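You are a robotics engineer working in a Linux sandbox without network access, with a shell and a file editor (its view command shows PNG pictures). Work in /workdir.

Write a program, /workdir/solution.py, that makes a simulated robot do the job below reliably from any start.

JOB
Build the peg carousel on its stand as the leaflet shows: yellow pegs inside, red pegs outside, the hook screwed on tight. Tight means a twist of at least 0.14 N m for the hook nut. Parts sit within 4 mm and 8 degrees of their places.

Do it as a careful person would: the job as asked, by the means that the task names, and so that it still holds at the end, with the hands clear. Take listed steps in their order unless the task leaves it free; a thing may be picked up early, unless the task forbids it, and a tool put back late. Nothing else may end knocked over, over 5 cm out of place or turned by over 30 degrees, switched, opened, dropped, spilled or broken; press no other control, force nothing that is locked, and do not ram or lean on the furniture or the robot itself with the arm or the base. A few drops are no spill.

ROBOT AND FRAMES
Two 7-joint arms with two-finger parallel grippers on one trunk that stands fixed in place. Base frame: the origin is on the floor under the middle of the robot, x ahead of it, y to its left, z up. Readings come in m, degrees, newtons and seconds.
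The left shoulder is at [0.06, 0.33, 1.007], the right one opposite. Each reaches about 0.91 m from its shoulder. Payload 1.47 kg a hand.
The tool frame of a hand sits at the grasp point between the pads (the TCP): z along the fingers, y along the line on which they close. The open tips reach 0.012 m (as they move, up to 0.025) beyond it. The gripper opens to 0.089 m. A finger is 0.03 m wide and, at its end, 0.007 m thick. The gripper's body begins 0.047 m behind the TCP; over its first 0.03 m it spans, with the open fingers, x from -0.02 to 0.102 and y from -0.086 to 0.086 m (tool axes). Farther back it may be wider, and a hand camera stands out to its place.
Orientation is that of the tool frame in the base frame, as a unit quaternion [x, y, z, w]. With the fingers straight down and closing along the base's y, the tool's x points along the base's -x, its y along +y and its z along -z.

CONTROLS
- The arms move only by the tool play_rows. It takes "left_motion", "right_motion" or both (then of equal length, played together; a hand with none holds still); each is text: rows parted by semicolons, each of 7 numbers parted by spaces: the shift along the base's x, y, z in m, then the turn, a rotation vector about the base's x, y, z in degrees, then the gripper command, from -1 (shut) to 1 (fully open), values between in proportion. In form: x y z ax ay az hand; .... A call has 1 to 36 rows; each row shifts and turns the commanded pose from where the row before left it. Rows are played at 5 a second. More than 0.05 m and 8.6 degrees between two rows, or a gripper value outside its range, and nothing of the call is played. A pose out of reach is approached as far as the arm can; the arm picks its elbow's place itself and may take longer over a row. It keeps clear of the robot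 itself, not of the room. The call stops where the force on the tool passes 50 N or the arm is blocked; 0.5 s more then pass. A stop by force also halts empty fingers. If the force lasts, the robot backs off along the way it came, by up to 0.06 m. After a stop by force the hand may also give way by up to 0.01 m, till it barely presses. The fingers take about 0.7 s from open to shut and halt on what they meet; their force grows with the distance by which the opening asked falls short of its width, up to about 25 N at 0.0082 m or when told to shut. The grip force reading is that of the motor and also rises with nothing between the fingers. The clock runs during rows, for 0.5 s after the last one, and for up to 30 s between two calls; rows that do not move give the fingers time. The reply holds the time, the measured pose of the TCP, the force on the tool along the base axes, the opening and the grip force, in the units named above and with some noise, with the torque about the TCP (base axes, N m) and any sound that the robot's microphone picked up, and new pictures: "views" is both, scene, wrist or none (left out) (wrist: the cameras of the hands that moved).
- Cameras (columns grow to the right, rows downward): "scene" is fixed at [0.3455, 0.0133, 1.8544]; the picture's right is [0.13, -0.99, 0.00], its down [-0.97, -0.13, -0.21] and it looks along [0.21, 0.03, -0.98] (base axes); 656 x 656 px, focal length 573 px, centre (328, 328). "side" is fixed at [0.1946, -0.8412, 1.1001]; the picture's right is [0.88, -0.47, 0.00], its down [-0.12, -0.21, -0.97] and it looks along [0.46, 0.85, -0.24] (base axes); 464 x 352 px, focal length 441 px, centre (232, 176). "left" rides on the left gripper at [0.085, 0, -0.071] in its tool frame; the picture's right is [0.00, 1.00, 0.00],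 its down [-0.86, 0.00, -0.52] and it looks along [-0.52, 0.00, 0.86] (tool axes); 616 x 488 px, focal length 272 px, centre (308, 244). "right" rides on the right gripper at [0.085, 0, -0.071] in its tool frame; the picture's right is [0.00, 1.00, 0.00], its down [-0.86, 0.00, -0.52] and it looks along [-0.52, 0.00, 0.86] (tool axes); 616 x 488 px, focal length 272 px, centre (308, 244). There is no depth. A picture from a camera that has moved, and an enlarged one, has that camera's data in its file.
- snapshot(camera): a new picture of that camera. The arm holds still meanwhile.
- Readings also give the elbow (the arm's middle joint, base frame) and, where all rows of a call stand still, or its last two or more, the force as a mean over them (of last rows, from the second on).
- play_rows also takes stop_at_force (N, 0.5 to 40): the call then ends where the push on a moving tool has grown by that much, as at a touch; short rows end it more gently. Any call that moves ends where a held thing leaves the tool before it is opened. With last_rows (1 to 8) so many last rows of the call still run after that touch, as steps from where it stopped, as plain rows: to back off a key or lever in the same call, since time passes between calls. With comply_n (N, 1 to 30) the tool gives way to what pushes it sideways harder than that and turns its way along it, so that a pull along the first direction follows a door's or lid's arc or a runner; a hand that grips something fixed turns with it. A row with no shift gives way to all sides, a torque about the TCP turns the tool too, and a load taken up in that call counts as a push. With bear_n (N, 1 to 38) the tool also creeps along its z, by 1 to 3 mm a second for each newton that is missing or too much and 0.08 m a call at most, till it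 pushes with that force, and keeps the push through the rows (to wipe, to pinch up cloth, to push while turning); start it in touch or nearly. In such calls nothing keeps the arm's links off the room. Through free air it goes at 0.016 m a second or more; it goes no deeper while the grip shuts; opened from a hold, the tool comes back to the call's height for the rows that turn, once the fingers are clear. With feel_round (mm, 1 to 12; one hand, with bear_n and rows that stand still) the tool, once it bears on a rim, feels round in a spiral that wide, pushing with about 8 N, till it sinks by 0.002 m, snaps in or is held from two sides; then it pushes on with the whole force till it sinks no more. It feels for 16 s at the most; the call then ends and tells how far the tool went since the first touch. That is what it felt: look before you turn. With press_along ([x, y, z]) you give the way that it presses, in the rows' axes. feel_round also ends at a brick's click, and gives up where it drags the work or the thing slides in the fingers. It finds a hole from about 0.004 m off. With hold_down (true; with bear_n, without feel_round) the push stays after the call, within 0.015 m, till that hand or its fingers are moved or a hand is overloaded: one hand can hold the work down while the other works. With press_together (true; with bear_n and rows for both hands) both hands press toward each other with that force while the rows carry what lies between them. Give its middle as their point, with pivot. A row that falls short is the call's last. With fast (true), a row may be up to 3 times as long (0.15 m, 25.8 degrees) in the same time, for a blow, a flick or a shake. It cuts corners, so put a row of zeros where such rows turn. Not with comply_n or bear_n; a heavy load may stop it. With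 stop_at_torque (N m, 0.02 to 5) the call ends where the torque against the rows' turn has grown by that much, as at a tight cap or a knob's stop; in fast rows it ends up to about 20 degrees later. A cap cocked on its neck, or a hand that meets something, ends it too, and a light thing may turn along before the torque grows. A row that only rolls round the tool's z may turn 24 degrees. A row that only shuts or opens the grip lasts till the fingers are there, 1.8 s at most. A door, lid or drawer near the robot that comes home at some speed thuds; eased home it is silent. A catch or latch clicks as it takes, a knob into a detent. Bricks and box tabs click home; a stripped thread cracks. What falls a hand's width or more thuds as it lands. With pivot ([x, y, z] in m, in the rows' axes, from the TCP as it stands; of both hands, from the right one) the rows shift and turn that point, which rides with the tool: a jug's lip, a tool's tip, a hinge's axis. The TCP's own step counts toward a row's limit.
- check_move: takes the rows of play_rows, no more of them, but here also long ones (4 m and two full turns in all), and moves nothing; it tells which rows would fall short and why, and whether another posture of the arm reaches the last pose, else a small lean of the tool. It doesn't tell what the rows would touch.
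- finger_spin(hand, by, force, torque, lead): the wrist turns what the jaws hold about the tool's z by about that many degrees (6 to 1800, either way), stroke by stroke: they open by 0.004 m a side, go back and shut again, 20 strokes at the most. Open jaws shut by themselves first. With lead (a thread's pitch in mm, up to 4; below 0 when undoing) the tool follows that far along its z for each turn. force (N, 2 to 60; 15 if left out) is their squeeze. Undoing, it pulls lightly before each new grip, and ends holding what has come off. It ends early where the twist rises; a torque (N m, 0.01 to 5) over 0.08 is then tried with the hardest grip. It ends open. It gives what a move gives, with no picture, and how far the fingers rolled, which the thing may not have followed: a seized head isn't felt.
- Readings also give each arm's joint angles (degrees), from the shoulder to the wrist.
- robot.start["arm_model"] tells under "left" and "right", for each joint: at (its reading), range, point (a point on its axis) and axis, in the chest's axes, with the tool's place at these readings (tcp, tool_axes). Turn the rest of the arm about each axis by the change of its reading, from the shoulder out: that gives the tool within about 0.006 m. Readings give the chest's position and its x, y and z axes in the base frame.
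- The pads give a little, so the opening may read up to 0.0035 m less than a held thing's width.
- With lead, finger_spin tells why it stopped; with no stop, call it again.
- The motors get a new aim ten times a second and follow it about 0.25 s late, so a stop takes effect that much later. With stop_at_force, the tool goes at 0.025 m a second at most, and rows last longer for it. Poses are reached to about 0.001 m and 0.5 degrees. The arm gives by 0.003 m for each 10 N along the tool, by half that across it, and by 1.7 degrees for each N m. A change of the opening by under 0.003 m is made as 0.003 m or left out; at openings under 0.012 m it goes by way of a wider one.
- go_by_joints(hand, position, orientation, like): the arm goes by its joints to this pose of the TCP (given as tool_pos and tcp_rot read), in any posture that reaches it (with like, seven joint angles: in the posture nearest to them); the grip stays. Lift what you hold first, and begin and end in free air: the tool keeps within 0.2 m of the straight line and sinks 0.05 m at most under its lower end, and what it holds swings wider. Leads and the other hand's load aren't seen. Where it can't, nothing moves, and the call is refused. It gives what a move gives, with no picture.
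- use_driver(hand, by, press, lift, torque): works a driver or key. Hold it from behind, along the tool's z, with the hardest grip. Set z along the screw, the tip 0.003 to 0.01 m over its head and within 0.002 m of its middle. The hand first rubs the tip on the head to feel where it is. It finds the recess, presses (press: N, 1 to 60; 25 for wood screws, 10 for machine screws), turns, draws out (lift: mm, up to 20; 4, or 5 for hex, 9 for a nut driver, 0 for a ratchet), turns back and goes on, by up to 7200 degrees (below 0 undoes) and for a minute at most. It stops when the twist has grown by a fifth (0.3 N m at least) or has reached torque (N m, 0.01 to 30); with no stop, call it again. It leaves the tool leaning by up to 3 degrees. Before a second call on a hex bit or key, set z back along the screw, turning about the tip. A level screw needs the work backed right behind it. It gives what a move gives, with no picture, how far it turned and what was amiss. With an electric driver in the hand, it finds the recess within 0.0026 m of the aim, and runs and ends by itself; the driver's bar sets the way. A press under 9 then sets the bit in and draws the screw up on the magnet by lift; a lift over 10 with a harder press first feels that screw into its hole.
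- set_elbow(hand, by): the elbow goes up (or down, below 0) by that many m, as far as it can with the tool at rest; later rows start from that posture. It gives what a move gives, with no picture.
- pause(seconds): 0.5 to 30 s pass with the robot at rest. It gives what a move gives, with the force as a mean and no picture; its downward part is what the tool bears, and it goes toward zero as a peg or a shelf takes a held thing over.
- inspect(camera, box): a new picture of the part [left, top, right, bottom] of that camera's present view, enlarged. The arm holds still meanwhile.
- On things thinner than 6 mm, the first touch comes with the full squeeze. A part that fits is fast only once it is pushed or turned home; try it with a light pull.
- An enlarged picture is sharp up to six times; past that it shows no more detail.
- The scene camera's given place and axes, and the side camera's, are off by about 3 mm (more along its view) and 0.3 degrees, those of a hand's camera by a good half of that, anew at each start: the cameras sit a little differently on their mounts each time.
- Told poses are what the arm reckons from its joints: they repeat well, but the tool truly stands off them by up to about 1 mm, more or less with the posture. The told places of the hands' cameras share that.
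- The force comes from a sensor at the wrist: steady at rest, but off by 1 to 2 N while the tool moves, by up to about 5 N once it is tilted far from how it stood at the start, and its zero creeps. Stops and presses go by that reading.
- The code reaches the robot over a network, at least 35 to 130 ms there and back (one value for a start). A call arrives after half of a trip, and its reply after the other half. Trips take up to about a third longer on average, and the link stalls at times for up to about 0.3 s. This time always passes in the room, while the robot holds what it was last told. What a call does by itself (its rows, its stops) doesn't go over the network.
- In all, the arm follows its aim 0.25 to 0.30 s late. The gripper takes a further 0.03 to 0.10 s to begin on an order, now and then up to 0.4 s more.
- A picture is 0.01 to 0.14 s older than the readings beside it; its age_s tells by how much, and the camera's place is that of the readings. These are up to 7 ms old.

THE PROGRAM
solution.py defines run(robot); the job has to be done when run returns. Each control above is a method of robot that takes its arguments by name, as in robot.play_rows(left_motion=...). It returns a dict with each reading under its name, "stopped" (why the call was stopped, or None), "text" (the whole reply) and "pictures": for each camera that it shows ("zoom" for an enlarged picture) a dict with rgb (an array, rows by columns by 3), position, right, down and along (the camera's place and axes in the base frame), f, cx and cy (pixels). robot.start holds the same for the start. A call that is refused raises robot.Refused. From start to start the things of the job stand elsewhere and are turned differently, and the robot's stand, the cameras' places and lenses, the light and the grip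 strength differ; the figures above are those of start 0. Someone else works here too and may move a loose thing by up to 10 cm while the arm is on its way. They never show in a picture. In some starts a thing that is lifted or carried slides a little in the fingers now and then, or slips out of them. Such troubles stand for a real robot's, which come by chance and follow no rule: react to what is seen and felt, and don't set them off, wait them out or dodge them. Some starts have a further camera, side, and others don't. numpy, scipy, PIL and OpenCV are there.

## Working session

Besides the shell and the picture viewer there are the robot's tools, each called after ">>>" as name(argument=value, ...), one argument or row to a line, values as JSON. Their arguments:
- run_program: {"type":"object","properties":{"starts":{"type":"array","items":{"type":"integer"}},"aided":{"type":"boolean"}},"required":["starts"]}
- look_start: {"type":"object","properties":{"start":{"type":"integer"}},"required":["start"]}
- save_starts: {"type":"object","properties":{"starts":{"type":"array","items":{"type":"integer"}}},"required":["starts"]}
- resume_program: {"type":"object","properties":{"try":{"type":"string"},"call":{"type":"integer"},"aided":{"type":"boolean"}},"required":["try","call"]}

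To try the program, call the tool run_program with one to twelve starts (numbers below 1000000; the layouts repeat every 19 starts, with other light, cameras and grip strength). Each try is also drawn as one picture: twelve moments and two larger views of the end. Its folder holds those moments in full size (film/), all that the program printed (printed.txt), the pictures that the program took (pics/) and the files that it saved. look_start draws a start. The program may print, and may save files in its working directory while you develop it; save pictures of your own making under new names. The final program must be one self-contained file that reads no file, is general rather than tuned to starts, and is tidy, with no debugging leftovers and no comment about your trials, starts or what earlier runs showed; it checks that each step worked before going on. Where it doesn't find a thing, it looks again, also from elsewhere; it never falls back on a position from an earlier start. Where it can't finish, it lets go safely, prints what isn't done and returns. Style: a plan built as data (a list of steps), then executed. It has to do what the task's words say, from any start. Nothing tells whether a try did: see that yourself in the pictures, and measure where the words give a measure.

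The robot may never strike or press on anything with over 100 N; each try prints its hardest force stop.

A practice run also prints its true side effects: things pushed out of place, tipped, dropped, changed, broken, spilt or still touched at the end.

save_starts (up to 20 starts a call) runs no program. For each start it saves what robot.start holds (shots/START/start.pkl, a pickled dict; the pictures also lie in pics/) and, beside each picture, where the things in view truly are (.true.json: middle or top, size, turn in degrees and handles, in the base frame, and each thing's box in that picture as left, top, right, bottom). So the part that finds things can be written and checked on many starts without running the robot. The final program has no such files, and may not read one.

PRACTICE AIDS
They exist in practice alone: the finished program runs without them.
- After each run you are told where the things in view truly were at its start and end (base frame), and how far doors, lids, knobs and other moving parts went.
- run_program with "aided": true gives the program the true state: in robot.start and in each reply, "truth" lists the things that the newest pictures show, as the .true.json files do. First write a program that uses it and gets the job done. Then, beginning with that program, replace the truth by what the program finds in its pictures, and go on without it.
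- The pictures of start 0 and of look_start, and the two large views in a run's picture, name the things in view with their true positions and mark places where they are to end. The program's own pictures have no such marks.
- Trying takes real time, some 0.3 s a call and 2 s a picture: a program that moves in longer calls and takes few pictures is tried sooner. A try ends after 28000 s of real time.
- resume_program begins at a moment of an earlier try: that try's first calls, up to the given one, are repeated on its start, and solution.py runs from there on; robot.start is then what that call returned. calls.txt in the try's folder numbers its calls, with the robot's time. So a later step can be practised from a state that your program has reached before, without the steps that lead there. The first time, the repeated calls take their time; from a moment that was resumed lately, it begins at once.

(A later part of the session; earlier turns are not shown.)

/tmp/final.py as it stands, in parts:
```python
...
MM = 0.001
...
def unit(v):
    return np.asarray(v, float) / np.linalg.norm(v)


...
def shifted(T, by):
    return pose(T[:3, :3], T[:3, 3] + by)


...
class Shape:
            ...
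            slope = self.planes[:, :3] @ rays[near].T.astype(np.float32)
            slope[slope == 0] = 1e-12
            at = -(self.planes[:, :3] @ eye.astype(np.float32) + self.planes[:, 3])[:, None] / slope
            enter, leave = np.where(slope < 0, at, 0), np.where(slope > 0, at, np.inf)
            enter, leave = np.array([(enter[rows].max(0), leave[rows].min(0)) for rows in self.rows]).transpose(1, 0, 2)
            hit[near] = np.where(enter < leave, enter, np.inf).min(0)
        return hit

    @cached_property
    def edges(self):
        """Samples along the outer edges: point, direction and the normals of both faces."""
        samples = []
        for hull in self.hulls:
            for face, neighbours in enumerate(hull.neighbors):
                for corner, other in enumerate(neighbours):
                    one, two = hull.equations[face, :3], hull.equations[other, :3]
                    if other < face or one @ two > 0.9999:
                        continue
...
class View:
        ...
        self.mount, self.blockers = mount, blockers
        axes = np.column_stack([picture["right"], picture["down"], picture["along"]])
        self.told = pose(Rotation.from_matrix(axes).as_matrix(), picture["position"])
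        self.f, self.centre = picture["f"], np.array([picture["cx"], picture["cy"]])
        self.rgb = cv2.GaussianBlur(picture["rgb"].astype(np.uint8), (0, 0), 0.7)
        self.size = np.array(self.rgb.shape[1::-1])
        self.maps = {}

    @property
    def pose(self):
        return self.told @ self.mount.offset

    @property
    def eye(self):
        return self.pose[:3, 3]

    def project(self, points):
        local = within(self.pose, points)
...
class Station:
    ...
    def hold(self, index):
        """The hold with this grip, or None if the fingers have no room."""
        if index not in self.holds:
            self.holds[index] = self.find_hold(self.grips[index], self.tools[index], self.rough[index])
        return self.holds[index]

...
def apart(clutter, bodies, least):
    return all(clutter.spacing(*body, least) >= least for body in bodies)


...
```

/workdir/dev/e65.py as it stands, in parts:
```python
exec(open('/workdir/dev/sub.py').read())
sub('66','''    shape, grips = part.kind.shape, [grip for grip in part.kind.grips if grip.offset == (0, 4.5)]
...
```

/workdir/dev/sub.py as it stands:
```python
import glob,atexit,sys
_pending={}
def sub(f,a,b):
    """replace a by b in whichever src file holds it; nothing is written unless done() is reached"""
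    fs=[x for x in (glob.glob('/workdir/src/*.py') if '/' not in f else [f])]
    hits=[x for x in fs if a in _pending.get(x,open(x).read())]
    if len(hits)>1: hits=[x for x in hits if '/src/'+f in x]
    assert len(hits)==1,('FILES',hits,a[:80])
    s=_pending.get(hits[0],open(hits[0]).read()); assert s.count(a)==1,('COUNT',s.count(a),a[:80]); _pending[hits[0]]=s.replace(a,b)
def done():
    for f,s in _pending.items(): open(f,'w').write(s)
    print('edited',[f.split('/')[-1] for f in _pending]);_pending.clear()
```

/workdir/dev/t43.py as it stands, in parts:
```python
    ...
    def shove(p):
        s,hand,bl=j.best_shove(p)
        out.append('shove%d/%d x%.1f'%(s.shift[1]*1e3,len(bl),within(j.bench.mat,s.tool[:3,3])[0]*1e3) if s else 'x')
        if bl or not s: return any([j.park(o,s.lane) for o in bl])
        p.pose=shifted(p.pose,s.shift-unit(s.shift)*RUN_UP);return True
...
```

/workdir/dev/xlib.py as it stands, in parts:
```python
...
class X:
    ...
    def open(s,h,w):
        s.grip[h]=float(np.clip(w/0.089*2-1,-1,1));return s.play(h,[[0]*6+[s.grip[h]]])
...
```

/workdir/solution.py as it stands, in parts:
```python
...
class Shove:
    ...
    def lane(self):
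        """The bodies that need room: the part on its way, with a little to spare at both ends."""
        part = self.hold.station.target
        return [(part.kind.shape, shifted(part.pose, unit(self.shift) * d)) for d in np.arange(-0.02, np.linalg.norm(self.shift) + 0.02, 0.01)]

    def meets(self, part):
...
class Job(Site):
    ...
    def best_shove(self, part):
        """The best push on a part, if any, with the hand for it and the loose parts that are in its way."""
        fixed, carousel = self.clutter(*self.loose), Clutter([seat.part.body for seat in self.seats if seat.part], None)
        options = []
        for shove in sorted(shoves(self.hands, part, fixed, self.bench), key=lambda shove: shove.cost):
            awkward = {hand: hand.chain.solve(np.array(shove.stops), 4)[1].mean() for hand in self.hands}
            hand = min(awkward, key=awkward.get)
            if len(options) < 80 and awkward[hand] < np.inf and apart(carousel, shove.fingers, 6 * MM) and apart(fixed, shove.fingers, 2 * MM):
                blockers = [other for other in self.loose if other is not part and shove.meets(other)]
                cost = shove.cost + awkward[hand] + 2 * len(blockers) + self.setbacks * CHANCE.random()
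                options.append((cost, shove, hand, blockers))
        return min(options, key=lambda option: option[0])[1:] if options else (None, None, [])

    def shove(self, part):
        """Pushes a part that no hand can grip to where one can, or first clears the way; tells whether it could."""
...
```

```bash
cd /workdir && cat > dev/e66.py <<'E'
exec(open('/workdir/dev/sub.py').read())
sub('66','''        part = self.hold.station.target
        return [(part.kind.shape, shifted(part.pose, unit(self.shift) * d)) for d in np.arange(-0.02, np.linalg.norm(self.shift) + 0.02, 0.01)]
''','''        part, far = self.hold.station.target, np.linalg.norm(self.shift)
        return [(part.kind.shape, shifted(part.pose, self.shift * d / far)) for d in np.arange(-0.02, far + 0.02, 0.01)]
''')
sub('80','''            if len(options) < 80 and awkward[hand] < np.inf and apart(carousel, shove.fingers, 6 * MM) and apart(fixed, shove.fingers, 2 * MM):
''','''            if awkward[hand] < np.inf and apart(carousel, shove.fingers, 6 * MM) and apart(fixed, shove.fingers, 2 * MM):
''')
sub('80','''                options.append((cost, shove, hand, blockers))
''','''                options.append((cost, shove, hand, blockers))
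            if len(options) == 80:
                break
''')
sub('66','''    @property
    def fingers(self):''','''    @cached_property
    def fingers(self):''')
done()
E
python dev/e66.py && timeout 300 python dev/t43.py 053_start7:642 && python dev/final.py && rm -f dev/resume.json && grep -n -E "log\(|shot\(|_FITS|open\(|truth|pickle" solution.py; sed -n '/    def best_shove/,/    def shadowed/p;/    def free(/,/    def fill/p' solution.py; cp solution.py bak/final_055.py; cp -r src bak/src_055; python -c "import solution" && echo importable
```

```text
edited ['66_planner.py', '80_job.py']
053_start7:642 [5,-246] shove79/0 x1.4 PLAN 21s
2734 lines; longest 140
444:            red, green, blue = np.moveaxis(np.log(self.rgb / self.mount.grey + 0.075), -1, 0)
    def best_shove(self, part):
        """The best push on a part, if any, with the hand for it and the loose parts that are in its way."""
        fixed, carousel = self.clutter(*self.loose), Clutter([seat.part.body for seat in self.seats if seat.part], None)
        options = []
        for shove in sorted(shoves(self.hands, part, fixed, self.bench), key=lambda shove: shove.cost):
            awkward = {hand: hand.chain.solve(np.array(shove.stops), 4)[1].mean() for hand in self.hands}
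            hand = min(awkward, key=awkward.get)
            if awkward[hand] < np.inf and apart(carousel, shove.fingers, 6 * MM) and apart(fixed, shove.fingers, 2 * MM):
                blockers = [other for other in self.loose if other is not part and shove.meets(other)]
                cost = shove.cost + awkward[hand] + 2 * len(blockers) + self.setbacks * CHANCE.random()
                options.append((cost, shove, hand, blockers))
            if len(options) == 80:
                break
        return min(options, key=lambda option: option[0])[1:] if options else (None, None, [])

    def shove(self, part):
        """Pushes a part that no hand can grip to where one can, or first clears the way; tells whether it could."""
        shove, hand, blockers = self.best_shove(part)
        if blockers or not shove:
            return any([self.park(other, shove.lane) for other in blockers if other in self.loose])
        above, start, end, _ = shove.stops
        self.retire(hand.other)
        self.go(hand, above, 0.0)
        self.recognise(hand, part, LYING, 80)
        hand.home_in(raised(start, 0.03))
        if hand.move(start, step=0.003, stop_at_force=5):
            hand.withdraw(UP)
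            raise Setback(f"the fingers cannot get behind the {part.kind.name}")
        hand.move(end, step=0.004, stop_at_force=8)
        part.pose = shifted(part.pose, (hand.tool - start)[:3, 3] - unit(shove.shift) * RUN_UP)
        self.lose(part)
        hand.move(shifted(hand.tool, -unit(shove.shift) * 3 * MM))
        hand.withdraw(UP)
        self.survey()
        return True

    def shadowed(self, part):
    def free(self, kind):
        """Carries a part of the kind or a neighbour of one to where there is more room, or else pushes it there."""
        own = [part for part in self.loose if part.kind is kind]
        near = [part for part in self.loose if part not in own and own
                and cKDTree(part.outline).query(np.vstack([other.outline for other in own]))[0].min() < 0.05]
        ranks = (0, self.park, own), (0.7, self.park, near), (1, self.shove, own)
        moves = sorted((rank + CHANCE.random(), move, part) for rank, move, parts in ranks for part in parts)
        if not any(move(part) for _, move, part in moves):
            raise Setback(f"no {kind.name} is within reach")

    def fill(self, group):
importable
```

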